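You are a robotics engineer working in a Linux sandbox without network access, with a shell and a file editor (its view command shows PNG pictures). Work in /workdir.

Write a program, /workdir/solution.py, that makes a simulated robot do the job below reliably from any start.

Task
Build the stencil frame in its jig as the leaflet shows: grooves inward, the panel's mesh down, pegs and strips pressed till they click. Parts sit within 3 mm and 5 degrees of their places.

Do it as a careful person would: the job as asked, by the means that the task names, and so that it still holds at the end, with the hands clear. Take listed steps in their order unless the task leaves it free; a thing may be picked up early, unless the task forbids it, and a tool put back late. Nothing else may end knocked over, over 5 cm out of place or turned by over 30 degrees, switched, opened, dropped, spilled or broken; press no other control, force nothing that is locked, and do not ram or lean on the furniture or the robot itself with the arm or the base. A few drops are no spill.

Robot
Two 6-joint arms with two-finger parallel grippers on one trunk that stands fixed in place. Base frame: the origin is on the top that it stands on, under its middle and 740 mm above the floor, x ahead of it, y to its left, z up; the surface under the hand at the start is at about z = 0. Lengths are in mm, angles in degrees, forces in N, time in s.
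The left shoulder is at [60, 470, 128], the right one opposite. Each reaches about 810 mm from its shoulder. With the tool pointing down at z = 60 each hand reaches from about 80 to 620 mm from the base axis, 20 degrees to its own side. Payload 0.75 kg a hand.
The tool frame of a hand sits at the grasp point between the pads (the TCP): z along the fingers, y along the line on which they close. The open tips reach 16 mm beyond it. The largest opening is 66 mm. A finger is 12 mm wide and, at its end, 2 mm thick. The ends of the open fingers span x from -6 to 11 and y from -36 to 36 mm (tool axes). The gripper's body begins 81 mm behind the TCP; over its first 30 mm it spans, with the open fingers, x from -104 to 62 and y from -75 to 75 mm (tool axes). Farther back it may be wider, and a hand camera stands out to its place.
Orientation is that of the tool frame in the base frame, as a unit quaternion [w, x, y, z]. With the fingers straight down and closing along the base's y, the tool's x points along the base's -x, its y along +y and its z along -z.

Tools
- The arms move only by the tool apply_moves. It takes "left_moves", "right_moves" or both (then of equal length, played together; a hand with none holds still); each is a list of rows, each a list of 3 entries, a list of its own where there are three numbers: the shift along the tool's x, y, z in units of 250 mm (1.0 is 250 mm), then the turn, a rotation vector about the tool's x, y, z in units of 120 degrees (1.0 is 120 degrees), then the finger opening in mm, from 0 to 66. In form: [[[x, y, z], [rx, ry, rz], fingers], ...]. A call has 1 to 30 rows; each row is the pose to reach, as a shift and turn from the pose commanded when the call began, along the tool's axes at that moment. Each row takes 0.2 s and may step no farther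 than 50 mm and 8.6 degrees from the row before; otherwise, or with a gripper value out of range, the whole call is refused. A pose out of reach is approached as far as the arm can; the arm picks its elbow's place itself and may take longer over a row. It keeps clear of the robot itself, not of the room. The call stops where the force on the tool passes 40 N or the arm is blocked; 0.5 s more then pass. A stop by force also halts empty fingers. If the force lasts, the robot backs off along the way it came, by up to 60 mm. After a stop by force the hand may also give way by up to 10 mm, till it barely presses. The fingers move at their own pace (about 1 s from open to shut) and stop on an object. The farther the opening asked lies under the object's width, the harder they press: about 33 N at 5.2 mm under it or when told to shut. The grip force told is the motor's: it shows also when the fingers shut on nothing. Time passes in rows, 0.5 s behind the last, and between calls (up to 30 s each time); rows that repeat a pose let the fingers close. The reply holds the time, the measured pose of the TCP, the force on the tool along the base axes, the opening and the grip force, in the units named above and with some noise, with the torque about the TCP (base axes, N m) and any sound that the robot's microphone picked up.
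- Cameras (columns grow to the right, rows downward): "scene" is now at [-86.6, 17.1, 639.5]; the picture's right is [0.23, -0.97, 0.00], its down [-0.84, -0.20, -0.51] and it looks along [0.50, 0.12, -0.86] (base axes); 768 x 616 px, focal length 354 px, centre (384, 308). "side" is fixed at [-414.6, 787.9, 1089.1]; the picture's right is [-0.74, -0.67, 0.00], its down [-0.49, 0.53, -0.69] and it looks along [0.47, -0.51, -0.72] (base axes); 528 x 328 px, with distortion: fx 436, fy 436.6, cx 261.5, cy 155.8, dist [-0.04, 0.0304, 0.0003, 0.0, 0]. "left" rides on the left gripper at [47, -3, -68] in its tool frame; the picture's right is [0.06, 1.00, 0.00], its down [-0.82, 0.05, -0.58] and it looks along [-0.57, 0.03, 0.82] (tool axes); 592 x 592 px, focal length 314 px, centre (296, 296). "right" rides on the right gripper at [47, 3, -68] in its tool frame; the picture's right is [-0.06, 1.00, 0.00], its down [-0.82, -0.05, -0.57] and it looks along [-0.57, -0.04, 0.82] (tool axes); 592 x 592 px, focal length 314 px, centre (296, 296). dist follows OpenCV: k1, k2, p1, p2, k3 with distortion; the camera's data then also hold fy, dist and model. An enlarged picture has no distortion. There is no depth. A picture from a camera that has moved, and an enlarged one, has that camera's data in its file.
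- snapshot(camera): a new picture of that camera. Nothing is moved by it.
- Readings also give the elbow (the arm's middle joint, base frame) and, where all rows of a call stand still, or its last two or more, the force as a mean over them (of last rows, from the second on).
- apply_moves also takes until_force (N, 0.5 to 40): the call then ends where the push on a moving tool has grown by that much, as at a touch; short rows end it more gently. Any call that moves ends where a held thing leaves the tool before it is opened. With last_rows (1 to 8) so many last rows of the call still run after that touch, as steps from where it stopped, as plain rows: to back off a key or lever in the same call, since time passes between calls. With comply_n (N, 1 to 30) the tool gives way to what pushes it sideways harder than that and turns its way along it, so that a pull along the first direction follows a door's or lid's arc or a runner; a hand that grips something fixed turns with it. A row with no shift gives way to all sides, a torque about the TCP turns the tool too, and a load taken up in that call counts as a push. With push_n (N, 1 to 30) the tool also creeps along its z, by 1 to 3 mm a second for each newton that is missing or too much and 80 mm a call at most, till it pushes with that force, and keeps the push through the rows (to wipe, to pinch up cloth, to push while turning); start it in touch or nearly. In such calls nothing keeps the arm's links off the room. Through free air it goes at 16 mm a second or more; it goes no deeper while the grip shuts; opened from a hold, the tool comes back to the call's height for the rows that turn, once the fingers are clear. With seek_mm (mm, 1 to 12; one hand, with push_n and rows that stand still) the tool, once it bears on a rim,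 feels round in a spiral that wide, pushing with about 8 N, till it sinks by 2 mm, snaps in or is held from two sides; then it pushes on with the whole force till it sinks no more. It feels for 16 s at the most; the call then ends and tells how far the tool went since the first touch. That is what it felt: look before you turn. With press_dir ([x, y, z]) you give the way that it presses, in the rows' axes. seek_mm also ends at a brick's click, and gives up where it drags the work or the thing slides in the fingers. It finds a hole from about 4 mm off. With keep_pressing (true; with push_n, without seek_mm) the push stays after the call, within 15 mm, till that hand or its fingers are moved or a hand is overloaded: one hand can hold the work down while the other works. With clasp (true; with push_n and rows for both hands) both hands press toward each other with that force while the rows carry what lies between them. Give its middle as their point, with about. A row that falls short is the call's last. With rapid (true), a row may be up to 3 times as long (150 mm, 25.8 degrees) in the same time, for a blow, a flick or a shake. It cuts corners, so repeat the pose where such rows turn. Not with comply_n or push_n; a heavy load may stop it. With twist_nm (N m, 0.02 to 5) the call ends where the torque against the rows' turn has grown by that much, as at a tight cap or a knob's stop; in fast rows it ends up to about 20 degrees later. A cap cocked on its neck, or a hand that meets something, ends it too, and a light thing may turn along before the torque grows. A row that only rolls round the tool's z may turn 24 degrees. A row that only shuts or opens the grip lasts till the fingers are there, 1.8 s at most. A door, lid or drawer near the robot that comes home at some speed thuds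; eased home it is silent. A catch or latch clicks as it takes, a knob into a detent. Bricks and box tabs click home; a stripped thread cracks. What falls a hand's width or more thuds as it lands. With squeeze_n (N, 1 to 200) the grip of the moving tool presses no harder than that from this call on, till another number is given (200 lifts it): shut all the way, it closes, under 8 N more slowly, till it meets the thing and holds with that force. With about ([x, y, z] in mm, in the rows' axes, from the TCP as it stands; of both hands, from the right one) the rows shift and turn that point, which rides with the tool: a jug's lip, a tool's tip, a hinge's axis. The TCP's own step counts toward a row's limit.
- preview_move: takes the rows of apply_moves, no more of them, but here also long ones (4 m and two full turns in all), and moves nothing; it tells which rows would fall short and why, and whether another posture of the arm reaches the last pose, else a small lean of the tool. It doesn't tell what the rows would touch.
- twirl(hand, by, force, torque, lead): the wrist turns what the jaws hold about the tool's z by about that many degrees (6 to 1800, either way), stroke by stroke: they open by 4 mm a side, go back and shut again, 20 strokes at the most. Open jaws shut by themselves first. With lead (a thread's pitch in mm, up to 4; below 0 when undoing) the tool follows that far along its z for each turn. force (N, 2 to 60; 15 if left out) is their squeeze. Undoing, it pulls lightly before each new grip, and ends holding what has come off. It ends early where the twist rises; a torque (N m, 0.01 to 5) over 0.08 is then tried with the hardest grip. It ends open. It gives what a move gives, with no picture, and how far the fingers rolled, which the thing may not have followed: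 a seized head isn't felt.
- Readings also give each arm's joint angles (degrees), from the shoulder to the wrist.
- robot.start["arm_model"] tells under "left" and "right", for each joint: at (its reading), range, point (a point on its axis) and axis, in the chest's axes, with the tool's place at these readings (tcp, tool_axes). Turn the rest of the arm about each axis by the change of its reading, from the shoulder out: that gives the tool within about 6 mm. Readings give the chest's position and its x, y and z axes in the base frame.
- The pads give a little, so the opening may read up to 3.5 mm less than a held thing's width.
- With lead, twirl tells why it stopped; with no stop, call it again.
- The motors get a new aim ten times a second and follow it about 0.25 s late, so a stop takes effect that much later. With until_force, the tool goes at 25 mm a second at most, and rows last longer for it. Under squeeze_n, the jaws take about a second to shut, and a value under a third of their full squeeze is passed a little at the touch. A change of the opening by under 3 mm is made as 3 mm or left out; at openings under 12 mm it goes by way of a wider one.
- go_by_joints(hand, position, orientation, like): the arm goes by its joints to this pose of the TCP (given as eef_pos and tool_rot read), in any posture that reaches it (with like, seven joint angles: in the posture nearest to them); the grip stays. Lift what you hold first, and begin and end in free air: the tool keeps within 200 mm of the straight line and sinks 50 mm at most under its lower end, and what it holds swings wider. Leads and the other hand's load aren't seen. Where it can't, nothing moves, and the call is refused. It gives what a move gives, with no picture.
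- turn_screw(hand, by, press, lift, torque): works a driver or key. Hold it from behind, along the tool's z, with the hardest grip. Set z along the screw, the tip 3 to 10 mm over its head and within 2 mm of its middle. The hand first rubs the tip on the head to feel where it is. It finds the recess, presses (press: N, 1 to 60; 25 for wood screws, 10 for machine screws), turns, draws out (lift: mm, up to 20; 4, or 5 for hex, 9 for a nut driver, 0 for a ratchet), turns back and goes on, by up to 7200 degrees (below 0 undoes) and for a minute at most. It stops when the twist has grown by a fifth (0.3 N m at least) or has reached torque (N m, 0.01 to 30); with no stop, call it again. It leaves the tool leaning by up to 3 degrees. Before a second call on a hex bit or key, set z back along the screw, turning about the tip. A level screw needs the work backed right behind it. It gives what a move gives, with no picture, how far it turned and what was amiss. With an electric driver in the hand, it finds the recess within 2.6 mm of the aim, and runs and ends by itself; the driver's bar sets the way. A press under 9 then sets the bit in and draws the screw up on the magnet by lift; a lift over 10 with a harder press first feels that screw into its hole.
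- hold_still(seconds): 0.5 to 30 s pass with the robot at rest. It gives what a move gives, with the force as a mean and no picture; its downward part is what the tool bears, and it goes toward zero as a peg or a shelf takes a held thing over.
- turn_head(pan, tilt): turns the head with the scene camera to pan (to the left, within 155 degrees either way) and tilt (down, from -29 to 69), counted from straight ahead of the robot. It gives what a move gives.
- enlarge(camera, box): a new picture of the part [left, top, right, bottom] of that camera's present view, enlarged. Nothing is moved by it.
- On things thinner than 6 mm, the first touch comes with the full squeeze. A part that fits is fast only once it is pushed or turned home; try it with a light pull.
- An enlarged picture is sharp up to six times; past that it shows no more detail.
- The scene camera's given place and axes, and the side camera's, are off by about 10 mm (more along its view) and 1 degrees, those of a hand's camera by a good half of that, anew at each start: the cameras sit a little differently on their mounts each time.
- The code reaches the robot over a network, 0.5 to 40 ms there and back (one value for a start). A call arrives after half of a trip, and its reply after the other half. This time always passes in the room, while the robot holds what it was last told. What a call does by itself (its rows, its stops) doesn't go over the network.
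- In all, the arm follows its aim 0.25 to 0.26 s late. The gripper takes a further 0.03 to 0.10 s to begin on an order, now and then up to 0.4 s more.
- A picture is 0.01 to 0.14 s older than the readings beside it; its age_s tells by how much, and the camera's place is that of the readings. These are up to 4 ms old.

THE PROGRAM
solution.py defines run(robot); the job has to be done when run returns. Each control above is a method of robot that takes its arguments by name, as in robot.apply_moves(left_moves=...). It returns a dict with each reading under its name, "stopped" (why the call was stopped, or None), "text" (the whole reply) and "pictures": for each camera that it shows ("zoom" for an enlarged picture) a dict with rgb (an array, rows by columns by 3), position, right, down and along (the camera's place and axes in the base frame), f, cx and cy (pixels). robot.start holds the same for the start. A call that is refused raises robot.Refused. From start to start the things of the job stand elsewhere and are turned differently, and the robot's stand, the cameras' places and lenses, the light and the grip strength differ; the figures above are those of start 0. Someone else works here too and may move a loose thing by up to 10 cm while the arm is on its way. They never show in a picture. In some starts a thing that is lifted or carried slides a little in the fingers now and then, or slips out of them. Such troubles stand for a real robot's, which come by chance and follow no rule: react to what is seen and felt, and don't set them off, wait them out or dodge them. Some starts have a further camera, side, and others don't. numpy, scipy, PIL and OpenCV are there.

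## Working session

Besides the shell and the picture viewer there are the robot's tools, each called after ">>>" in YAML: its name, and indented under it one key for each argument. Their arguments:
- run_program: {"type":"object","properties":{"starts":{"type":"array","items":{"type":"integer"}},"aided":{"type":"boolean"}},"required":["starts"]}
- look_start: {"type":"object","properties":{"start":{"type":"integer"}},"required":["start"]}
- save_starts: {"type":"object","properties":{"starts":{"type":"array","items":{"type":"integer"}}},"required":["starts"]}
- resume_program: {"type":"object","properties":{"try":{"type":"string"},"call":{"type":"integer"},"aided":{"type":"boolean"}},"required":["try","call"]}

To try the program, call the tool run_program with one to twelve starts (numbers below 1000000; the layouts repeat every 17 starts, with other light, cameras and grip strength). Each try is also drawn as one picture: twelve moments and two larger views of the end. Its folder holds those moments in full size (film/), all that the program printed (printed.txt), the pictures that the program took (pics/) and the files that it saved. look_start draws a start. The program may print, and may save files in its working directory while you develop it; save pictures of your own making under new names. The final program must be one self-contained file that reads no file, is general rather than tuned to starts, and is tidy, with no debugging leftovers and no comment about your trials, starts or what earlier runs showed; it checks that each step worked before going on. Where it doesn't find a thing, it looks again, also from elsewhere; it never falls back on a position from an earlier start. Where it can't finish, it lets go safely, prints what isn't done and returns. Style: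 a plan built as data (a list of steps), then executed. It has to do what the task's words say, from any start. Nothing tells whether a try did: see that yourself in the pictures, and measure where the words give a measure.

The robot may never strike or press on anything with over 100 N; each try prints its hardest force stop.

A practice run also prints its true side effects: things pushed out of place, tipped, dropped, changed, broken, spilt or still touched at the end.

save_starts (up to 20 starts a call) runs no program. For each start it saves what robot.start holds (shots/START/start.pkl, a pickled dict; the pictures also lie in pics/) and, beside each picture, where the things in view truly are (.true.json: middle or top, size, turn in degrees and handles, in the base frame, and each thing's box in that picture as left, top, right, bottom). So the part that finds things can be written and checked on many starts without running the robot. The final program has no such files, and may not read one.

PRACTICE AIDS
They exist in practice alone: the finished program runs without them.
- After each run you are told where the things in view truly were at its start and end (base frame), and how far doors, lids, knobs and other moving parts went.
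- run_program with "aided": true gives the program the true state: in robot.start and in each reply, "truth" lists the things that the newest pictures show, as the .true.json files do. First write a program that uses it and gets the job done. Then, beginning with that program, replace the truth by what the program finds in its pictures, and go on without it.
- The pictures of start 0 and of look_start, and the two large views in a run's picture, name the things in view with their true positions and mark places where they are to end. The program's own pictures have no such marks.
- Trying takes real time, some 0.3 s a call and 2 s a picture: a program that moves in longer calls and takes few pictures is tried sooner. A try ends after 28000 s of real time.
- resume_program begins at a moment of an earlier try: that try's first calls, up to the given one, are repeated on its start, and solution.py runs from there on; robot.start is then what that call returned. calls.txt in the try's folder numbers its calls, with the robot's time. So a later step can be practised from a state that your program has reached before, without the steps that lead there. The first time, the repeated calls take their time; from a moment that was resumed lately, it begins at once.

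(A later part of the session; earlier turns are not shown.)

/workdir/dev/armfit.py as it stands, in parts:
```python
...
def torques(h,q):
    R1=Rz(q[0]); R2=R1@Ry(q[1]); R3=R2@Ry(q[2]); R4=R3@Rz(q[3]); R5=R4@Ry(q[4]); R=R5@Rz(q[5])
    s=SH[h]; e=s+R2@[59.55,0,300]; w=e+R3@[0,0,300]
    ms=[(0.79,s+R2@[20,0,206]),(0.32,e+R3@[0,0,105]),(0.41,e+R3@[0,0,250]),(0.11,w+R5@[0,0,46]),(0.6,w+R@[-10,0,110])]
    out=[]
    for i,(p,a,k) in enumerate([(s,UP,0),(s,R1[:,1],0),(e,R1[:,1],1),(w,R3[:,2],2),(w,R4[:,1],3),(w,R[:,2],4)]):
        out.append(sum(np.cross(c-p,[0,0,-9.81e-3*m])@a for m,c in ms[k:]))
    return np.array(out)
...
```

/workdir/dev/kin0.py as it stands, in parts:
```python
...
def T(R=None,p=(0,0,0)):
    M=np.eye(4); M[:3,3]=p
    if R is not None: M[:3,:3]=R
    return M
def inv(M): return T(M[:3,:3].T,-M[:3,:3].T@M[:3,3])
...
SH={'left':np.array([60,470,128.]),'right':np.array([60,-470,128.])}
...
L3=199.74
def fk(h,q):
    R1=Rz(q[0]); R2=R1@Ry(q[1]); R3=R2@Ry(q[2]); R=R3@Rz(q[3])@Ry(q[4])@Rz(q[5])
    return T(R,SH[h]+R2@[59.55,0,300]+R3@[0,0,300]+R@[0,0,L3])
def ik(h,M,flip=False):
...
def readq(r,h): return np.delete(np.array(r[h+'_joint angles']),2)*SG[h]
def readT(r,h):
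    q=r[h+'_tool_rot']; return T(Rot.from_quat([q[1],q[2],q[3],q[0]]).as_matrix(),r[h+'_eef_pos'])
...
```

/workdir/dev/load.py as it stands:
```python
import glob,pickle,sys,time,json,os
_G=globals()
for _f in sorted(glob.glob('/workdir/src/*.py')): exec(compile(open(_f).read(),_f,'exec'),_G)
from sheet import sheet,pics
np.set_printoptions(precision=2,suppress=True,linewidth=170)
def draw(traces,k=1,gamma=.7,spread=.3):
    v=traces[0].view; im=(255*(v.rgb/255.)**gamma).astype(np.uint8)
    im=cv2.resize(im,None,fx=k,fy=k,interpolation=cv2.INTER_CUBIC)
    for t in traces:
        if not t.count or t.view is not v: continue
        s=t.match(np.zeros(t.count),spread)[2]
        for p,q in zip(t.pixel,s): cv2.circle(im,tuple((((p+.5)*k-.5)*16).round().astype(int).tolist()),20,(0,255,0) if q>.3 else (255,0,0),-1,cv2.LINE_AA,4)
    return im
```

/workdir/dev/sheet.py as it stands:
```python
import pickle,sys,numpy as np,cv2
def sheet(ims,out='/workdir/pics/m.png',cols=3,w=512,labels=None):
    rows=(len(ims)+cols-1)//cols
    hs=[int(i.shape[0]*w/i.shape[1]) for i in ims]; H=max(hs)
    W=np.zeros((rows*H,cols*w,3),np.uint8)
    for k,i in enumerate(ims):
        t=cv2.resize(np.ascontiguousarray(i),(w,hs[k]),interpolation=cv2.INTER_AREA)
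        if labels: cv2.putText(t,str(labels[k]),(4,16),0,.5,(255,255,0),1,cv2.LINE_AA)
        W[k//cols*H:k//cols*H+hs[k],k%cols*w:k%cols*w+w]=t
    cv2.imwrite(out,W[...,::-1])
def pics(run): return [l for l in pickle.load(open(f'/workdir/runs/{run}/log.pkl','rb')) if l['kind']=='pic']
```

```bash
cd /workdir
cat runs/005_start0/solution.py | head -40; cd dev; python3 - <<'EOF'
import pickle,numpy as np,kin0
np.set_printoptions(precision=2,suppress=True,linewidth=170)
L=pickle.load(open('../runs/005_start0/log.pkl','rb'))
print(len(L))
for l in L[:75]:
    if l['kind']=='pic': continue
    h=l['h']; q=kin0.ik(h,kin0.readT(l['r'],h)); c=kin0.ik(h,l['cmd'][h])
    print(l['kind'][:1],'%.1f'%l['r']['clock'],c,q-c,np.array(l['r'][h+'_ft_force']))
print(L[5]['r'])
EOF
```

```text
import sys; sys.path.insert(0,'/workdir/dev')
from kin0 import *
def run(robot):
    t0=time.time(); print('t0',t0)
    b=Bot(robot); rng=np.random.default_rng(0)
    b.goj('left',T(Rz(60)@DOWN,[330,620,260]))
    for M in (T(DOWN,[330,-250,130]),T(Rz(40)@DOWN,[420,-60,130])):
        h='right'; q0=ik(h,M); b.goj(h,M); q=q0.copy(); v=rng.choice([-1,1],6)
        amp=np.array([.8,1.,1.,2.,2,2.5])
        for i in range(60):
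            q=q+v*amp*rng.uniform(.1,.3,6)
            v=np.where(q-q0>amp,-1,np.where(q-q0<-amp,1,v))
            b.rows(h,[fk(h,q)])
    b.save(); print('t1',time.time())
123
g 2.4 [ 29.05  -9.35  94.37   0.    94.98 -30.95] [-0.25  1.88 -0.17  0.07  0.24 -0.25] [10.4  5.8  6.5]
g 3.9 [ 39.17   0.94 107.97   0.    71.09  39.17] [ 0.22  2.07 -0.32 -0.04  0.36  0.46] [9.  8.6 0.4]
r 4.6 [ 39.26   1.21 108.25  -0.44  70.6   38.65] [ 0.14  1.71 -0.1   0.06  0.25  0.31] [8.9 7.2 2.2]
r 5.5 [ 39.49   1.47 108.35  -0.99  70.38  38.04] [-0.15  1.45  0.06  0.36 -0.07  0.15] [ 4.7  4.  -0.6]
r 6.2 [ 39.59   1.74 108.56  -1.31  70.01  37.77] [-0.01  1.17 -0.11  0.07  0.29  0.3 ] [6.7 5.1 1.7]
r 6.9 [ 39.69   1.98 108.79  -1.75  69.66  37.02] [-0.18  0.91 -0.3   0.25  0.52  0.27] [2.7 1.8 2.8]
r 7.7 [ 39.93   1.74 109.02  -2.23  69.3   36.71] [ 0.    1.19 -0.34  0.06  0.4   0.33] [6.2 5.1 3. ]
r 8.4 [ 40.13   1.53 108.86  -1.83  68.75  35.99] [-0.07  1.37 -0.08 -0.15  0.74  0.43] [ 1.9  1.6 -0.3]
r 9.1 [ 39.99   1.32 108.69  -1.39  69.08  36.44] [ 0.09  1.61  0.1  -0.03  0.1  -0.08] [8.8 8.5 1.2]
r 9.8 [ 39.77   1.17 108.47  -1.16  69.62  37.08] [ 0.23  1.69  0.4  -0.17 -0.51 -0.27] [ 3.1  3.8 -4.7]
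r 10.6 [ 39.65   0.9  108.36  -0.83  69.88  37.55] [ 0.32  2.05  0.43 -0.3  -0.18 -0.04] [ 0.9  1.1 -6.5]
r 11.3 [ 39.44   0.75 108.25  -0.47  70.16  37.85] [ 0.27  2.04  0.59 -0.13 -0.46 -0.1 ] [ 3.4  4.1 -5.9]
r 12.0 [ 39.27   0.59 108.01  -0.19  70.73  38.28] [ 0.1   2.07  0.71  0.05 -0.25 -0.25] [ 0.3 -0.2 -7.3]
r 12.8 [ 39.17   0.37 107.73   0.19  71.31  38.78] [ 0.13  2.17  0.64 -0.25 -0.11 -0.14] [ 0.7 -0.4 -7.5]
r 13.5 [ 39.02   0.14 107.43   0.77  71.7   39.41] [ 0.02  2.35  0.31  0.04  0.11 -0.52] [ 0.9  0.7 -7.7]
r 14.2 [ 38.86  -0.06 107.17   1.14  72.19  40.02] [ 0.07  2.05  0.61 -0.03 -0.15 -0.18] [ 0.2  1.1 -8. ]
r 15.0 [ 38.63   0.06 106.93   1.71  72.78  40.27] [ 0.01  1.91  0.85  0.13 -0.4  -0.38] [-0.2  1.  -7.9]
r 15.7 [ 38.42   0.36 107.22   1.97  73.37  40.97] [ 0.22  1.66  0.49 -0.2  -0.16 -0.37] [ 2.3  2.1 -4.1]
r 16.4 [ 38.2    0.55 107.36   2.49  72.8   41.35] [ 0.12  1.41  0.4  -0.18  0.28 -0.08] [ 3.1  3.5 -1.5]
r 17.1 [ 38.37   0.74 107.65   2.27  72.31  41.91] [0.   1.18 0.15 0.02 0.2  0.09] [6.5 4.  1.6]
r 17.9 [ 38.46   0.98 107.75   1.77  71.9   41.19] [-0.07  1.   -0.01  0.29  0.18 -0.04] [3.8 3.4 2.9]
r 18.6 [ 38.55   1.25 107.87   1.43  71.53  40.46] [-0.05  0.71 -0.12  0.2   0.45  0.14] [1.9 1.3 2.6]
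r 19.4 [ 38.72   1.4  108.02   0.88  71.24  40.15] [-0.21  0.65 -0.28  0.35  0.4  -0.1 ] [4.  3.  4.3]
r 20.2 [ 38.84   1.62 108.23   0.35  70.81  39.76] [-0.07  0.37 -0.15  0.04  0.29  0.26] [2.9 1.5 4.1]
r 20.9 [ 38.99   1.89 108.45  -0.23  70.47  39.23] [-0.07  0.13 -0.01  0.03  0.12  0.21] [1.5 0.3 4.4]
r 21.6 [ 39.16   2.15 108.58  -0.59  69.9   38.96] [-0.19  0.15 -0.1   0.24  0.18  0.48] [ 0.8 -0.2  5.5]
r 22.4 [ 39.37   1.97 108.85  -0.8   69.56  38.67] [-0.27  0.44 -0.24  0.35  0.35  0.13] [2.4 1.7 4.8]
r 23.1 [ 39.56   1.82 109.09  -1.38  69.31  37.99] [-0.16  0.57 -0.25  0.15  0.25  0.13] [2.7 2.1 4.4]
r 24.0 [ 39.65   1.64 108.9   -1.77  68.72  37.35] [-0.14  0.75 -0.06  0.18  0.2   0.22] [3.8 3.5 3.5]
r 24.8 [ 39.78   1.49 108.63  -2.32  69.12  36.93] [-0.05  0.95  0.17  0.19 -0.1   0.24] [ 1.7 -0.1 -1. ]
r 25.5 [ 40.02   1.32 108.49  -1.77  69.64  36.34] [-0.07  1.02  0.49 -0.23 -0.37  0.31] [-1.7 -1.9 -2.6]
r 26.2 [ 39.78   1.04 108.24  -1.23  69.94  36.66] [ 0.12  1.38  0.41 -0.37 -0.13  0.02] [-4.1 -3.  -5.3]
r 27.0 [ 39.6    0.8  108.11  -0.87  70.51  37.19] [ 0.29  1.54  0.55 -0.41 -0.25 -0.18] [-2.2 -1.7 -5.6]
r 27.7 [ 39.42   0.66 107.9   -0.46  70.74  37.93] [ 0.26  1.76  0.65 -0.22 -0.31 -0.08] [-1.8 -0.6 -6.2]
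r 28.4 [ 39.25   0.56 107.65   0.13  71.18  38.34] [ 0.07  1.8   0.84 -0.15 -0.39 -0.51] [-1.1  1.  -7.8]
r 29.1 [ 39.14   0.32 107.51   0.56  71.62  39.07] [-0.03  2.08  0.43 -0.   -0.04 -0.49] [-1.2  0.4 -6. ]
r 29.9 [ 39.05   0.12 107.26   0.83  71.98  39.36] [ 0.05  2.15  0.52 -0.   -0.16 -0.29] [ 0.6  1.6 -7.4]
r 30.6 [ 38.86   0.   107.08   1.38  72.36  40.06] [ 0.07  2.15  0.47  0.05 -0.22 -0.57] [-0.2  0.3 -7.5]
r 31.5 [ 38.65  -0.28 106.96   1.61  72.59  40.75] [ 0.25  1.87  0.44 -0.13 -0.07 -0.02] [ 2.4  2.9 -5.3]
r 32.3 [ 38.47  -0.08 107.09   2.08  72.92  41.35] [ 0.31  1.7   0.26 -0.43 -0.21  0.12] [ 5.6  5.  -4.2]
r 33.0 [ 38.32   0.12 107.35   1.84  73.35  41.7 ] [ 0.2   1.54  0.1  -0.06 -0.44 -0.18] [ 8.   7.3 -0.4]
r 33.7 [ 38.53   0.32 107.65   1.57  72.77  41.05] [-0.06  1.3  -0.16  0.2   0.16  0.08] [ 3.3  4.3 -1. ]
r 34.5 [ 38.68   0.58 107.87   1.11  72.2   40.77] [-0.17  1.    0.06  0.08  0.19  0.35] [5.8 3.8 2.5]
r 35.2 [ 38.9    0.76 108.03   0.51  71.69  40.28] [-0.26  0.85  0.11  0.12  0.01  0.1 ] [5.3 2.5 3.6]
r 35.9 [ 39.04   1.03 108.15   0.03  71.17  39.63] [-0.34  0.56 -0.06  0.25  0.56  0.13] [-2.  -2.3  1.3]
r 36.7 [ 39.18   1.29 108.29  -0.32  70.81  39.1 ] [-0.27  0.25 -0.07  0.06  0.22  0.35] [3.  1.  5.2]
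r 37.4 [ 39.27   1.47 108.39  -0.81  70.26  38.79] [-0.12  0.18  0.    0.27 -0.04  0.21] [1.4 2.1 5. ]
r 38.1 [ 39.47   1.74 108.69  -1.35  69.89  38.05] [-0.26  0.21 -0.28  0.42  0.3   0.11] [1.2 0.5 5.3]
r 38.9 [ 39.7    1.94 108.94  -1.92  69.5   37.36] [-0.2   0.08 -0.05  0.37  0.16  0.17] [1.7 0.5 5.7]
r 39.6 [ 39.9    2.1  109.19  -2.35  69.27  36.92] [-0.15  0.    0.16  0.17 -0.14  0.17] [-0.6 -1.9  2. ]
r 40.3 [ 39.99   1.9  109.01  -1.98  68.83  36.61] [-0.04  0.29  0.31 -0.12  0.33  0.32] [-6.  -5.  -0.5]
r 41.0 [ 39.76   1.67 108.74  -1.42  69.27  36.88] [ 0.21  0.61  0.58 -0.26 -0.07  0.14] [-3.  -3.3 -1. ]
r 41.9 [ 39.56   1.45 108.48  -1.01  69.79  37.63] [ 0.25  0.81  0.63 -0.14 -0.3  -0.03] [-5.6 -4.6 -4.5]
r 42.6 [ 39.43   1.32 108.3   -0.5   70.17  38.17] [ 0.25  1.03  0.73 -0.22 -0.55 -0.06] [-0.7 -0.2 -4.3]
r 43.3 [ 39.33   1.07 108.14  -0.23  70.71  38.7 ] [ 0.28  1.31  0.8  -0.18 -0.69 -0.1 ] [-3.3 -2.3 -6.4]
r 44.1 [ 39.17   0.79 108.03   0.25  71.04  39.04] [ 0.24  1.57  0.45 -0.27 -0.1  -0.2 ] [-3.4 -1.5 -6.1]
r 44.8 [ 38.98   0.62 107.86   0.83  71.32  39.55] [ 0.15  1.72  0.61 -0.16 -0.28 -0.18] [-1.4 -0.2 -6. ]
r 45.5 [ 38.9    0.49 107.58   1.34  71.75  39.91] [ 0.24  1.85  0.86 -0.09 -0.38 -0.05] [-1.1  1.1 -7. ]
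r 46.3 [ 38.73   0.39 107.34   1.83  72.2   40.46] [ 0.29  1.93  0.98 -0.16 -0.58 -0.17] [ 1.2  1.7 -6.4]
r 47.0 [ 38.64   0.24 107.13   2.19  72.8   41.17] [ 0.22  2.04  0.77 -0.02 -0.36 -0.03] [ 0.6  0.7 -7.7]
r 47.7 [ 38.53   0.02 106.89   1.93  73.13  41.78] [ 0.21  1.98  0.96  0.25 -0.51 -0.41] [-0.4  0.1 -7.6]
r 48.6 [ 38.31  -0.15 107.03   1.4   72.69  41.29] [0.41 2.07 0.61 0.02 0.06 0.41] [ 0.5  1.1 -5.6]
g 50.5 [48.72 42.42 43.68  0.   93.9   8.72] [-0.19  0.36  0.76  0.1   0.    0.41] [-15.1 -17.8  -5.3]
r 51.2 [48.89 42.28 43.39 -0.24 94.28  8.27] [-0.19  0.52  0.57  0.22 -0.12  0.19] [-14.7 -16.9  -5.1]
r 52.0 [49.01 42.03 43.16 -0.73 94.52  7.84] [-0.14  0.66  0.92  0.04 -0.39  0.12] [-5.4 -6.5 -1.1]
r 52.7 [49.17 41.84 43.05 -1.01 95.1   7.51] [-0.23  0.82  1.12  0.27 -0.87  0.41] [-1.1 -1.6  0.6]
r 53.5 [49.38 41.58 42.87 -1.4  95.63  6.92] [-0.04  1.18  1.06 -0.09 -0.48  0.38] [ -8.8 -10.5  -5.9]
r 54.3 [49.6  41.33 42.63 -1.96 96.15  6.58] [-0.21  1.45  0.13  0.21  0.14 -0.06] [-10.7 -14.2  -5.9]
r 55.0 [49.4  41.44 42.82 -2.32 95.87  5.86] [0.03 1.25 0.08 0.15 0.33 0.29] [-12.5 -14.5  -5.8]
r 55.7 [49.3  41.54 42.98 -1.73 95.57  6.53] [ 0.08  1.22 -0.23  0.11  0.54 -0.25] [-1.4 -0.3  1.3]
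r 56.5 [49.2  41.76 43.27 -1.24 94.98  7.06] [ 0.18  0.94 -0.46 -0.32  0.73  0.08] [-1.4 -1.7  2.6]
r 57.2 [48.96 42.03 43.53 -0.68 94.52  7.49] [ 0.21  0.71 -0.06 -0.11  0.22 -0.33] [4.9 5.8 5.7]
r 58.1 [48.79 42.17 43.78 -0.42 94.09  8.01] [ 0.19  0.73 -0.23 -0.17  0.55 -0.4 ] [-8.2 -7.7 -0.9]
r 58.9 [48.61 42.43 43.91  0.03 93.73  8.57] [-0.03  0.46 -0.23  0.09  0.42 -0.48] [0.8 2.3 4.9]
r 59.6 [48.42 42.64 44.15  0.44 93.34  8.96] [ 0.21  0.29  0.25 -0.41  0.09 -0.1 ] [3.4 4.4 4.8]
{'stopped': None, 'clock': 6.9, 'left_eef_pos': [333.7, 621.0, 250.8], 'left_tool_rot': [-0.016, -0.5, 0.866, 0.002], 'left_ft_force': [12.2, 4.7, 5.9], 'left_torque': [-0.13, 0.22, 0.02], 'left_grip_width': 66.0, 'left_grasp_force': 0.1, 'left_joint angles': [-28.8, -7.6, 0.0, 94.2, -0.1, 95.2, 31.1], 'left_elbow': [77.2, 479.0, 432.9], 'right_eef_pos': [332.0, -252.0, 115.7], 'right_tool_rot': [-0.003, -0.024, 1.0, -0.018], 'right_ft_force': [2.7, 1.8, 2.8], 'right_torque': [-0.1, 0.21, -0.05], 'right_grip_width': 66.0, 'right_grasp_force': 0.1, 'right_joint angles': [39.6, 2.9, 0.0, 108.5, -1.6, 70.2, 37.4], 'right_elbow': [118.0, -422.0, 425.1], "right joints allow a turn about the tool's z of": [130.0, -210.0], 'chest position': [-0.1, 0.0, 128.1], 'chest axes': [[1.0, 0.0, 0.0], [0.0, 1.0, 0.0], [0.0, 0.0, 1.0]], 'head pan, tilt': [13.1, 59.2]}
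```

```bash
cd /workdir/dev; cat > stiff.py <<'EOF'
from load import *
import kin0
exec(open('armfit.py').read().split('def model')[0].split("D=pickle")[1].join(['D=pickle','']))
def jac(h,q):
    M=kin0.fk(h,q); return np.array([gap(M,kin0.fk(h,q+np.eye(6)[i]*.01))/.01 for i in range(6)]).T
for run in ('005_start0','005_start1','005_start3','008_start2','008_start9','008_start3','008_start4'):
  L=[l for l in pickle.load(open(f'../runs/{run}/log.pkl','rb')) if l['kind']!='pic']
  for h in ('left','right'):
    A=[];
    for l in L:
        if l['h']!=h: continue
        r=l['r']; q=(kin0.ik(h,kin0.readT(r,h))+kin0.readq(r,h))/2; c=kin0.ik(h,l['cmd'][h])
        if c is None or abs(q-c).max()>5: continue
        J=jac(h,q); tau=(J[:3].T@r[h+'_ft_force'])*57.3/1000+J[3:].T@r[h+'_torque']
        A.append(np.r_[q-c,tau,torques(h,q),kin0.ik(h,kin0.readT(r,h))-kin0.readq(r,h)])
    if len(A)<20: continue
    A=np.array(A); print(run,h,len(A),'read diff',A[:,18:].mean(0),A[:,18:].std(0))
    for i in range(6):
        X=np.c_[A[:,6+i],A[:,12+i],np.ones(len(A))]; w=np.linalg.lstsq(X,A[:,i],rcond=None)[0]
        if run in('005_start0','008_start2','008_start9'): print('   j',i,'deg/Nm, grav, const',w,'res %.2f'%(X@w-A[:,i]).std(),'play pct',np.percentile(A[:,i],[3,25,50,75,97]),'tau',np.percentile(A[:,6+i],[3,97]),'g',np.percentile(A[:,12+i],[3,97]))
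EOF
python3 stiff.py
```

```text
Traceback (most recent call last):
  File "/workdir/dev/stiff.py", line 15, in <module>
    A.append(np.r_[q-c,tau,torques(h,q),kin0.ik(h,kin0.readT(r,h))-kin0.readq(r,h)])
                           ~~~~~~~^^^^^
  File "<string>", line 3, in torques
NameError: name 'Rz' is not defined
```

```bash
cd /workdir/dev; sed -i 's/^import kin0$/import kin0\nfrom kin0 import Rz,Ry,SH,L3,T/' stiff.py; python3 stiff.py
```

```text
005_start0 right 122 read diff [-0.   -0.03  0.03 -0.02 -0.05  0.05] [0.04 0.06 0.1  0.06 0.09 0.07]
   j 0 deg/Nm, grav, const [ 0.34  0.   -0.  ] res 0.13 play pct [-0.27 -0.14  0.01  0.16  0.28] tau [-0.5   0.62] g [0. 0.]
   j 1 deg/Nm, grav, const [0.14 0.04 1.01] res 0.65 play pct [0.19 0.82 1.4  1.94 2.6 ] tau [-2.42  3.29] g [4.42 8.25]
   j 2 deg/Nm, grav, const [ 0.06  0.27 -0.58] res 0.34 play pct [-0.3  -0.03  0.34  0.62  1.04] tau [-5.01  4.98] g [3.22 3.48]
   j 3 deg/Nm, grav, const [ 0.56  1.05 -0.02] res 0.20 play pct [-0.36 -0.16  0.03  0.17  0.37] tau [-0.22  0.23] g [-0.01  0.05]
   j 4 deg/Nm, grav, const [ 0.05 -1.93  0.08] res 0.34 play pct [-0.62 -0.24 -0.    0.26  0.65] tau [-4.31  4.09] g [0.01 0.05]
   j 5 deg/Nm, grav, const [  3.09 -97.29  -0.08] res 0.18 play pct [-0.5  -0.28 -0.04  0.17  0.4 ] tau [-0.09  0.08] g [-0.  0.]
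005_start1 right 122 read diff [ 0.01 -0.    0.02 -0.02 -0.03  0.05] [0.04 0.06 0.1  0.06 0.08 0.07]
005_start3 right 122 read diff [ 0.01 -0.03  0.03 -0.02 -0.05  0.05] [0.04 0.05 0.09 0.06 0.08 0.07]
008_start2 left 92 read diff [-0.   -0.01  0.    0.01  0.01 -0.07] [0.04 0.07 0.09 0.07 0.08 0.07]
   j 0 deg/Nm, grav, const [ 0.11  0.   -0.03] res 0.17 play pct [-0.33 -0.19 -0.07  0.13  0.27] tau [-1.18  1.53] g [0. 0.]
   j 1 deg/Nm, grav, const [ 0.05 -0.08  1.44] res 0.95 play pct [-0.08  0.15  0.88  1.92  2.65] tau [-2.18  3.54] g [2.92 7.9 ]
   j 2 deg/Nm, grav, const [ 0.11  0.32 -0.76] res 0.35 play pct [-0.39 -0.12  0.39  0.89  1.31] tau [-5.14  6.18] g [3.01 3.48]
   j 3 deg/Nm, grav, const [0.   1.17 0.08] res 0.21 play pct [-0.59 -0.16  0.    0.26  0.51] tau [-0.78  0.55] g [-0.37  0.29]
   j 4 deg/Nm, grav, const [-0.04  0.89  0.05] res 0.34 play pct [-0.57 -0.25  0.    0.34  0.68] tau [-3.88  4.79] g [-0.24  0.23]
   j 5 deg/Nm, grav, const [ 2.    4.29 -0.03] res 0.31 play pct [-0.62 -0.29 -0.07  0.19  0.6 ] tau [-0.06  0.08] g [-0.02  0.03]
008_start2 right 92 read diff [ 0.   -0.01 -0.01 -0.   -0.01  0.05] [0.04 0.05 0.06 0.07 0.07 0.09]
   j 0 deg/Nm, grav, const [0.1  0.   0.01] res 0.17 play pct [-0.37 -0.12 -0.    0.12  0.34] tau [-0.88  1.22] g [0. 0.]
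   j 1 deg/Nm, grav, const [0.11 0.03 0.58] res 0.90 play pct [-0.39  0.08  0.4   1.79  2.4 ] tau [-2.22  3.04] g [1.27 7.96]
   j 2 deg/Nm, grav, const [ 0.14 -0.29  1.26] res 0.32 play pct [-0.53 -0.16  0.64  0.93  1.21] tau [-4.65  5.71] g [3.16 3.54]
   j 3 deg/Nm, grav, const [-0.1   1.08 -0.03] res 0.21 play pct [-0.5  -0.18 -0.08  0.04  0.46] tau [-0.55  0.48] g [-0.31  0.28]
   j 4 deg/Nm, grav, const [-0.03  0.92  0.01] res 0.29 play pct [-0.51 -0.21  0.04  0.27  0.68] tau [-3.18  4.14] g [-0.18  0.35]
   j 5 deg/Nm, grav, const [ 3.14 12.15 -0.01] res 0.34 play pct [-0.72 -0.28  0.07  0.24  0.67] tau [-0.07  0.06] g [-0.02  0.03]
008_start9 left 92 read diff [ 0.    0.01 -0.01  0.01 -0.   -0.05] [0.04 0.06 0.1  0.07 0.1  0.06]
   j 0 deg/Nm, grav, const [ 0.06  0.   -0.03] res 0.18 play pct [-0.31 -0.16 -0.05  0.12  0.27] tau [-1.01  1.34] g [0. 0.]
   j 1 deg/Nm, grav, const [ 0.   -0.06  1.36] res 0.85 play pct [-0.01  0.23  0.69  1.83  2.43] tau [-1.91  3.32] g [2.93 7.89]
   j 2 deg/Nm, grav, const [ 0.13  0.26 -0.53] res 0.27 play pct [-0.38 -0.15  0.67  0.95  1.23] tau [-4.75  5.95] g [3.01 3.48]
   j 3 deg/Nm, grav, const [-0.05  0.89  0.06] res 0.18 play pct [-0.45 -0.13 -0.02  0.22  0.41] tau [-0.7   0.56] g [-0.38  0.29]
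   j 4 deg/Nm, grav, const [-0.04  0.61  0.  ] res 0.25 play pct [-0.59 -0.21 -0.01  0.16  0.46] tau [-3.61  4.44] g [-0.24  0.23]
   j 5 deg/Nm, grav, const [ 2.81  3.8  -0.01] res 0.28 play pct [-0.55 -0.23 -0.1   0.16  0.52] tau [-0.06  0.06] g [-0.02  0.03]
008_start9 right 92 read diff [-0.01 -0.02  0.02  0.02 -0.02  0.04] [0.05 0.04 0.05 0.09 0.07 0.11]
   j 0 deg/Nm, grav, const [0.15 0.   0.03] res 0.13 play pct [-0.27 -0.09  0.    0.15  0.27] tau [-1.    0.87] g [0. 0.]
   j 1 deg/Nm, grav, const [0.1  0.02 0.61] res 0.92 play pct [-0.46  0.05  0.19  1.77  2.55] tau [-2.32  3.21] g [1.26 7.95]
   j 2 deg/Nm, grav, const [ 0.13  0.19 -0.27] res 0.28 play pct [-0.42 -0.07  0.75  0.96  1.39] tau [-4.81  6.04] g [3.16 3.54]
   j 3 deg/Nm, grav, const [ 0.07  0.85 -0.03] res 0.21 play pct [-0.52 -0.24 -0.02  0.11  0.31] tau [-0.51  0.51] g [-0.31  0.28]
   j 4 deg/Nm, grav, const [-0.04  0.84 -0.04] res 0.29 play pct [-0.64 -0.21 -0.02  0.22  0.63] tau [-3.31  4.78] g [-0.18  0.35]
   j 5 deg/Nm, grav, const [2.18 3.4  0.04] res 0.25 play pct [-0.38 -0.14  0.08  0.27  0.51] tau [-0.07  0.06] g [-0.02  0.03]Traceback (most recent call last):
  File "/workdir/dev/stiff.py", line 8, in <module>
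    L=[l for l in pickle.load(open(f'../runs/{run}/log.pkl','rb')) if l['kind']!='pic']
                              ~~~~^^^^^^^^^^^^^^^^^^^^^^^^^^^^^^^
FileNotFoundError: [Errno 2] No such file or directory: '../runs/008_start3/log.pkl'
```

```bash
cd /workdir/dev; cat > stiff.py <<'EOF'
from load import *
import kin0
from kin0 import Rz,Ry,SH,L3,T
exec(open('armfit.py').read().split('def model')[0].split("D=pickle")[1].join(['D=pickle','']))
def jac(h,q):
    M=kin0.fk(h,q); return np.array([gap(M,kin0.fk(h,q+np.eye(6)[i]*.01))/.01 for i in range(6)]).T
for run in ('005_start0','005_start1','008_start2','008_start9'):
  L=[l for l in pickle.load(open(f'../runs/{run}/log.pkl','rb')) if l['kind']!='pic']
  for h in ('right',):
    A=[];Fs=[];Js=[]
    for l in L:
        if l['h']!=h: continue
        r=l['r']; q=(kin0.ik(h,kin0.readT(r,h))+kin0.readq(r,h))/2; c=kin0.ik(h,l['cmd'][h])
        if c is None or abs(q-c).max()>5: continue
        A.append(np.r_[q-c,torques(h,q)]); Fs.append(np.r_[r[h+'_ft_force'],r[h+'_torque']]); J=jac(h,q); J[:3]*=.0573; Js.append(J)
    A=np.array(A);Fs=np.array(Fs)
    # wrench = J^-T (k*(play) - g*grav - c)
    X=[]
    for a,J in zip(A,Js):
        W=np.linalg.inv(J.T)
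        X.append(np.c_[W*a[:6],(W*a[6:])[:,1:5]])
    X=np.array(X)
    w=np.linalg.lstsq(X[:,:3].reshape(-1,10),Fs[:,:3].ravel(),rcond=None)[0]
    print(run,'k Nm/deg',w[:6],'grav',w[6:],'res',(X[:,:3]@w-Fs[:,:3]).std(0),Fs.std(0))
    w=np.linalg.lstsq(X[:,3:].reshape(-1,10),Fs[:,3:].ravel(),rcond=None)[0]
    print(run,'   torque rows: k',w[:6],'grav',w[6:],'res',(X[:,3:]@w-Fs[:,3:]).std(0))
EOF
python3 stiff.py
```

```text
005_start0 k Nm/deg [ 1.09  1.14  1.86 28.2  -2.57 -0.26] grav [ -0.16  -0.17 171.91  -7.72] res [4.96 5.6  4.39] [6.85 7.41 4.37 0.23 0.24 0.05]
005_start0    torque rows: k [ 0.06 -0.22  0.06  0.3   0.2   0.06] grav [-0.19 -0.36 -0.21 -5.61] res [0.16 0.17 0.04]
005_start1 k Nm/deg [ 1.3   1.34  0.96 10.12 -0.95 -0.09] grav [ -0.27  -0.18 255.64 -16.58] res [5.07 5.65 3.94] [6.16 6.86 4.33 0.23 0.25 0.04]
005_start1    torque rows: k [ 0.07 -0.22 -0.02  0.26  0.31  0.04] grav [-0.11 -0.24 -0.25 -5.78] res [0.17 0.18 0.04]
008_start2 k Nm/deg [ 0.51  1.85  2.55  1.2  -1.16 -0.53] grav [-0.25 -0.22  0.54 -0.86] res [2.72 4.9  2.71] [7.03 9.28 4.99 0.17 0.15 0.06]
008_start2    torque rows: k [-0.11 -0.    0.01  0.09  0.34 -0.01] grav [ 0.01  0.01  0.05 -0.18] res [0.14 0.11 0.05]
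008_start9 k Nm/deg [ 1.01  1.85  2.49 -0.29 -0.92 -0.06] grav [-0.21 -0.23  1.05  0.3 ] res [2.62 3.11 2.46] [7.23 9.9  5.17 0.18 0.15 0.06]
008_start9    torque rows: k [-0.01  0.03 -0.01  0.07  0.34 -0.02] grav [0.04 0.05 0.24 0.17] res [0.14 0.12 0.06]
```

```bash
cd /workdir; ls runs/002_start6/pics | head -30; cat runs/002_start6/solution.py; for f in $(ls runs/002_start6/pics/*zoom.json | head -2) runs/002_start6/pics/000_scene.json; do cat $f; echo; done; cd dev; python3 - <<'EOF'
import pickle,numpy as np
for s in range(17):
    d=pickle.load(open(f'../shots/{s}/start.pkl','rb')); p=d['pictures']
    print(s,d['chest position'],d['chest axes'][0],d['head pan, tilt'],np.round(p['scene']['position']),p['scene']['f'],p['scene']['rgb'].shape,p['left']['f'],p['left']['rgb'].shape,d['left_eef_pos'],d['right_eef_pos'],'side' in p)
print(d.keys(), p['left'].keys())
EOF
```

```text
000_left.json
000_left.png
000_right.json
000_right.png
000_scene.json
000_scene.png
000_side.json
000_side.png
001_zoom.json
001_zoom.png
002_zoom.json
002_zoom.png
003_zoom.json
003_zoom.png
004_zoom.json
004_zoom.png
005_zoom.json
005_zoom.png
006_zoom.json
006_zoom.png
007_zoom.json
007_zoom.png
008_zoom.json
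008_zoom.png
009_zoom.json
009_zoom.png
010_zoom.json
010_zoom.png
011_zoom.json
011_zoom.png
def run(robot):
    for box in ([230,60,460,250],[240,90,350,180],[340,70,460,170],[260,160,360,250],[350,150,460,240],[150,230,270,310],[100,310,270,410],[140,430,320,500],[290,220,480,370],[450,160,560,260],[460,240,610,350],[470,300,670,410]):
        r=robot.enlarge(camera='scene',box=box)
        p=r['pictures']['zoom']
        print(box,{a:(b if a!='rgb' else b.shape) for a,b in p.items()}, r.get('clock'))
    print(r.keys())
    print(r.get('truth'))
    print([a for a in dir(robot) if not a.startswith('_')])
{"position": [-81.9, -16.0, 644.2], "right": [-0.201, -0.9796, 0.0], "down": [-0.81, 0.1662, -0.5624], "along": [0.5509, -0.1131, -0.8268], "f": 1286.4, "cx": 510.4, "cy": 804.0, "age_s": 0.052}
{"position": [-81.9, -16.0, 644.2], "right": [-0.2011, -0.9796, 0.0], "down": [-0.8099, 0.1663, -0.5624], "along": [0.5509, -0.1131, -0.8268], "f": 2715.7, "cx": 993.2, "cy": 1492.1, "age_s": 0.036}
{"position": [-81.9, -16.0, 644.2], "right": [-0.2007, -0.9796, 0.0], "down": [-0.81, 0.166, -0.5624], "along": [0.551, -0.1129, -0.8268], "f": 396.8, "cx": 384.0, "cy": 308.0, "age_s": 0.035}
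0 [-0.1, 0.0, 128.1] [1.0, 0.0004, 0.0] [13.1, 59.2] [-87.  17. 640.] 354.2 (616, 768, 3) 313.5 (592, 592, 3) [329.6, 130.8, 247.3] [311.7, -169.5, 288.5] True
1 [-0.1, 0.1, 128.1] [1.0, 0.0, 0.0] [9.0, 61.2] [-88.  11. 637.] 326.2 (616, 768, 3) 313.5 (592, 592, 3) [348.1, 68.4, 221.9] [404.9, -355.7, 224.0] True
2 [0.0, 0.1, 128.0] [1.0, 0.0, 0.0] [3.1, 58.2] [-84.   4. 641.] 321.4 (616, 768, 3) 313.5 (592, 592, 3) [290.0, 21.3, 244.1] [348.3, -286.8, 249.0] True
3 [-0.0, -0.0, 128.1] [1.0, 0.0, 0.0] [-1.5, 63.4] [-91.  -2. 634.] 389.5 (616, 768, 3) 313.5 (592, 592, 3) [290.1, 12.6, 221.7] [365.3, -355.1, 305.5] True
4 [-0.0, -0.1, 127.9] [1.0, 0.0, 0.0] [3.1, 58.9] [-84.   4. 640.] 359.7 (616, 768, 3) 313.5 (592, 592, 3) [290.1, 0.8, 221.2] [390.8, -406.3, 268.3] True
5 [-0.1, -0.0, 128.0] [1.0, 0.0, 0.0] [18.2, 55.5] [-84.  25. 645.] 383.9 (616, 768, 3) 313.5 (592, 592, 3) [368.4, 199.1, 222.7] [328.0, -133.4, 221.9] True
6 [-0.0, -0.1, 128.1] [1.0, 0.0004, 0.0] [-11.6, 55.8] [-82. -16. 644.] 396.8 (616, 768, 3) 313.5 (592, 592, 3) [395.3, 470.5, 203.7] [304.9, -333.1, 307.6] True
7 [0.1, 0.1, 127.9] [1.0, 0.0004, 0.0] [7.6, 57.8] [-84.  10. 641.] 339.4 (616, 768, 3) 313.5 (592, 592, 3) [289.7, 24.5, 222.2] [316.5, -274.1, 303.0] True
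8 [0.0, -0.1, 128.1] [1.0, 0.0, 0.0] [8.5, 52.3] [-77.  12. 649.] 298.7 (616, 768, 3) 313.5 (592, 592, 3) [352.0, 43.0, 221.7] [389.7, -359.6, 258.2] True
9 [-0.0, -0.0, 128.1] [1.0, 0.0004, 0.0] [5.1, 62.8] [-90.   6. 635.] 340.4 (616, 768, 3) 313.5 (592, 592, 3) [270.6, 105.1, 281.1] [348.9, -230.6, 246.8] True
10 [-0.0, -0.1, 128.0] [1.0, 0.0, 0.0] [9.0, 62.1] [-90.  11. 636.] 318.7 (616, 768, 3) 313.5 (592, 592, 3) [289.3, 20.9, 221.9] [342.4, -240.2, 263.6] True
11 [0.1, -0.1, 128.0] [1.0, 0.0004, 0.0] [5.5, 59.7] [-86.   7. 639.] 322.6 (616, 768, 3) 313.5 (592, 592, 3) [289.9, 17.3, 221.6] [282.9, -213.7, 318.6] True
12 [-0.1, 0.2, 128.0] [1.0, 0.0004, 0.0] [9.3, 59.3] [-86.  12. 639.] 389.0 (616, 768, 3) 313.5 (592, 592, 3) [346.7, 74.1, 222.4] [339.6, -244.5, 223.7] True
13 [0.0, -0.0, 128.0] [1.0, 0.0004, 0.0] [15.9, 65.1] [-96.  18. 632.] 297.4 (616, 768, 3) 313.5 (592, 592, 3) [323.5, 145.5, 222.6] [341.8, -94.1, 222.7] True
14 [-0.1, 0.2, 128.0] [1.0, 0.0004, 0.0] [-1.4, 54.2] [-78.  -2. 646.] 335.7 (616, 768, 3) 313.5 (592, 592, 3) [396.0, 469.6, 276.7] [246.6, -378.2, 280.2] True
15 [-0.1, -0.1, 128.1] [1.0, 0.0004, 0.0] [-10.4, 52.4] [-78. -15. 649.] 313.8 (616, 768, 3) 313.5 (592, 592, 3) [290.7, -3.4, 220.9] [367.8, -469.3, 323.3] True
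16 [-0.1, -0.1, 128.1] [1.0, 0.0004, 0.0] [-10.1, 64.6] [-93. -12. 633.] 294.6 (616, 768, 3) 313.5 (592, 592, 3) [395.2, 469.5, 204.0] [329.6, -435.0, 326.7] True
dict_keys(['stopped', 'text', 'clock', 'left_eef_pos', 'left_tool_rot', 'left_ft_force', 'left_torque', 'left_grip_width', 'left_grasp_force', 'left_joint angles', 'left_elbow', 'right_eef_pos', 'right_tool_rot', 'right_ft_force', 'right_torque', 'right_grip_width', 'right_grasp_force', 'right_joint angles', 'right_elbow', 'chest position', 'chest axes', 'head pan, tilt', 'pictures', 'arm_model']) dict_keys(['position', 'right', 'down', 'along', 'f', 'cx', 'cy', 'age_s', 'rgb'])
```

```bash
cd /workdir/dev; df -h /workdir | tail -1; cat > play.py <<'EOF'
from load import *
import kin0
from kin0 import Rz,Ry,SH,L3,T
exec(open('armfit.py').read().split('def model')[0].split("D=pickle")[1].join(['D=pickle','']))
for run in ('008_start2','008_start9'):
  L=[l for l in pickle.load(open(f'../runs/{run}/log.pkl','rb')) if l['kind']!='pic']
  for h in ('left','right'):
    A=[];prev=None
    for l in L:
        if l['h']!=h: continue
        r=l['r']; q=(kin0.ik(h,kin0.readT(r,h))+kin0.readq(r,h))/2; c=kin0.ik(h,l['cmd'][h])
        if c is None or abs(q-c).max()>5: prev=None; continue
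        if prev is not None: A.append(np.r_[q-c,q-prev,torques(h,q)])
        prev=q
    A=np.array(A); print(run,h,len(A))
    for i in range(6):
        B=A[abs(A[:,6+i])>1]; s=np.sign(B[:,6+i]); g=B[:,12+i]
        X=np.c_[s,g,s*abs(g)] if i in(1,3,4) else np.c_[s,g] if i==2 else s[:,None]
        w=np.linalg.lstsq(X,B[:,i],rcond=None)[0]; e=X@w-B[:,i]
        print('  j',i,len(B),w,'res %.2f mad %.2f'%(e.std(),1.48*np.median(abs(e))))
EOF
python3 play.py
```

```text
/dev/vda        252G  1.9G   80G   3% /
008_start2 left 91
  j 0 35 [-0.2] res 0.09 mad 0.08
  j 1 44 [-0.57  0.21 -0.09] res 0.15 mad 0.17
  j 2 56 [-0.5   0.12] res 0.28 mad 0.19
  j 3 41 [-0.19  0.65 -0.25] res 0.13 mad 0.15
  j 4 58 [-0.24  0.39 -0.46] res 0.25 mad 0.28
  j 5 49 [-0.3] res 0.19 mad 0.18
008_start2 right 91
  j 0 32 [-0.15] res 0.18 mad 0.09
  j 1 45 [-0.64  0.22 -0.09] res 0.16 mad 0.13
  j 2 59 [-0.63  0.1 ] res 0.19 mad 0.19
  j 3 40 [-0.2   0.93  0.21] res 0.21 mad 0.21
  j 4 57 [-0.27  0.79 -0.12] res 0.21 mad 0.18
  j 5 46 [-0.27] res 0.33 mad 0.28
008_start9 left 91
  j 0 34 [-0.2] res 0.10 mad 0.08
  j 1 46 [-0.6   0.2  -0.07] res 0.16 mad 0.15
  j 2 57 [-0.58  0.12] res 0.23 mad 0.19
  j 3 41 [-0.13  0.45 -0.33] res 0.15 mad 0.17
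  j 4 60 [-0.23  0.36 -0.29] res 0.19 mad 0.20
  j 5 47 [-0.3] res 0.20 mad 0.17
008_start9 right 91
  j 0 33 [-0.15] res 0.11 mad 0.11
  j 1 44 [-0.67  0.21 -0.09] res 0.13 mad 0.11
  j 2 59 [-0.62  0.13] res 0.21 mad 0.19
  j 3 39 [-0.12  0.54 -0.45] res 0.19 mad 0.19
  j 4 59 [-0.31  0.5  -0.07] res 0.20 mad 0.22
  j 5 45 [-0.2] res 0.23 mad 0.17
```

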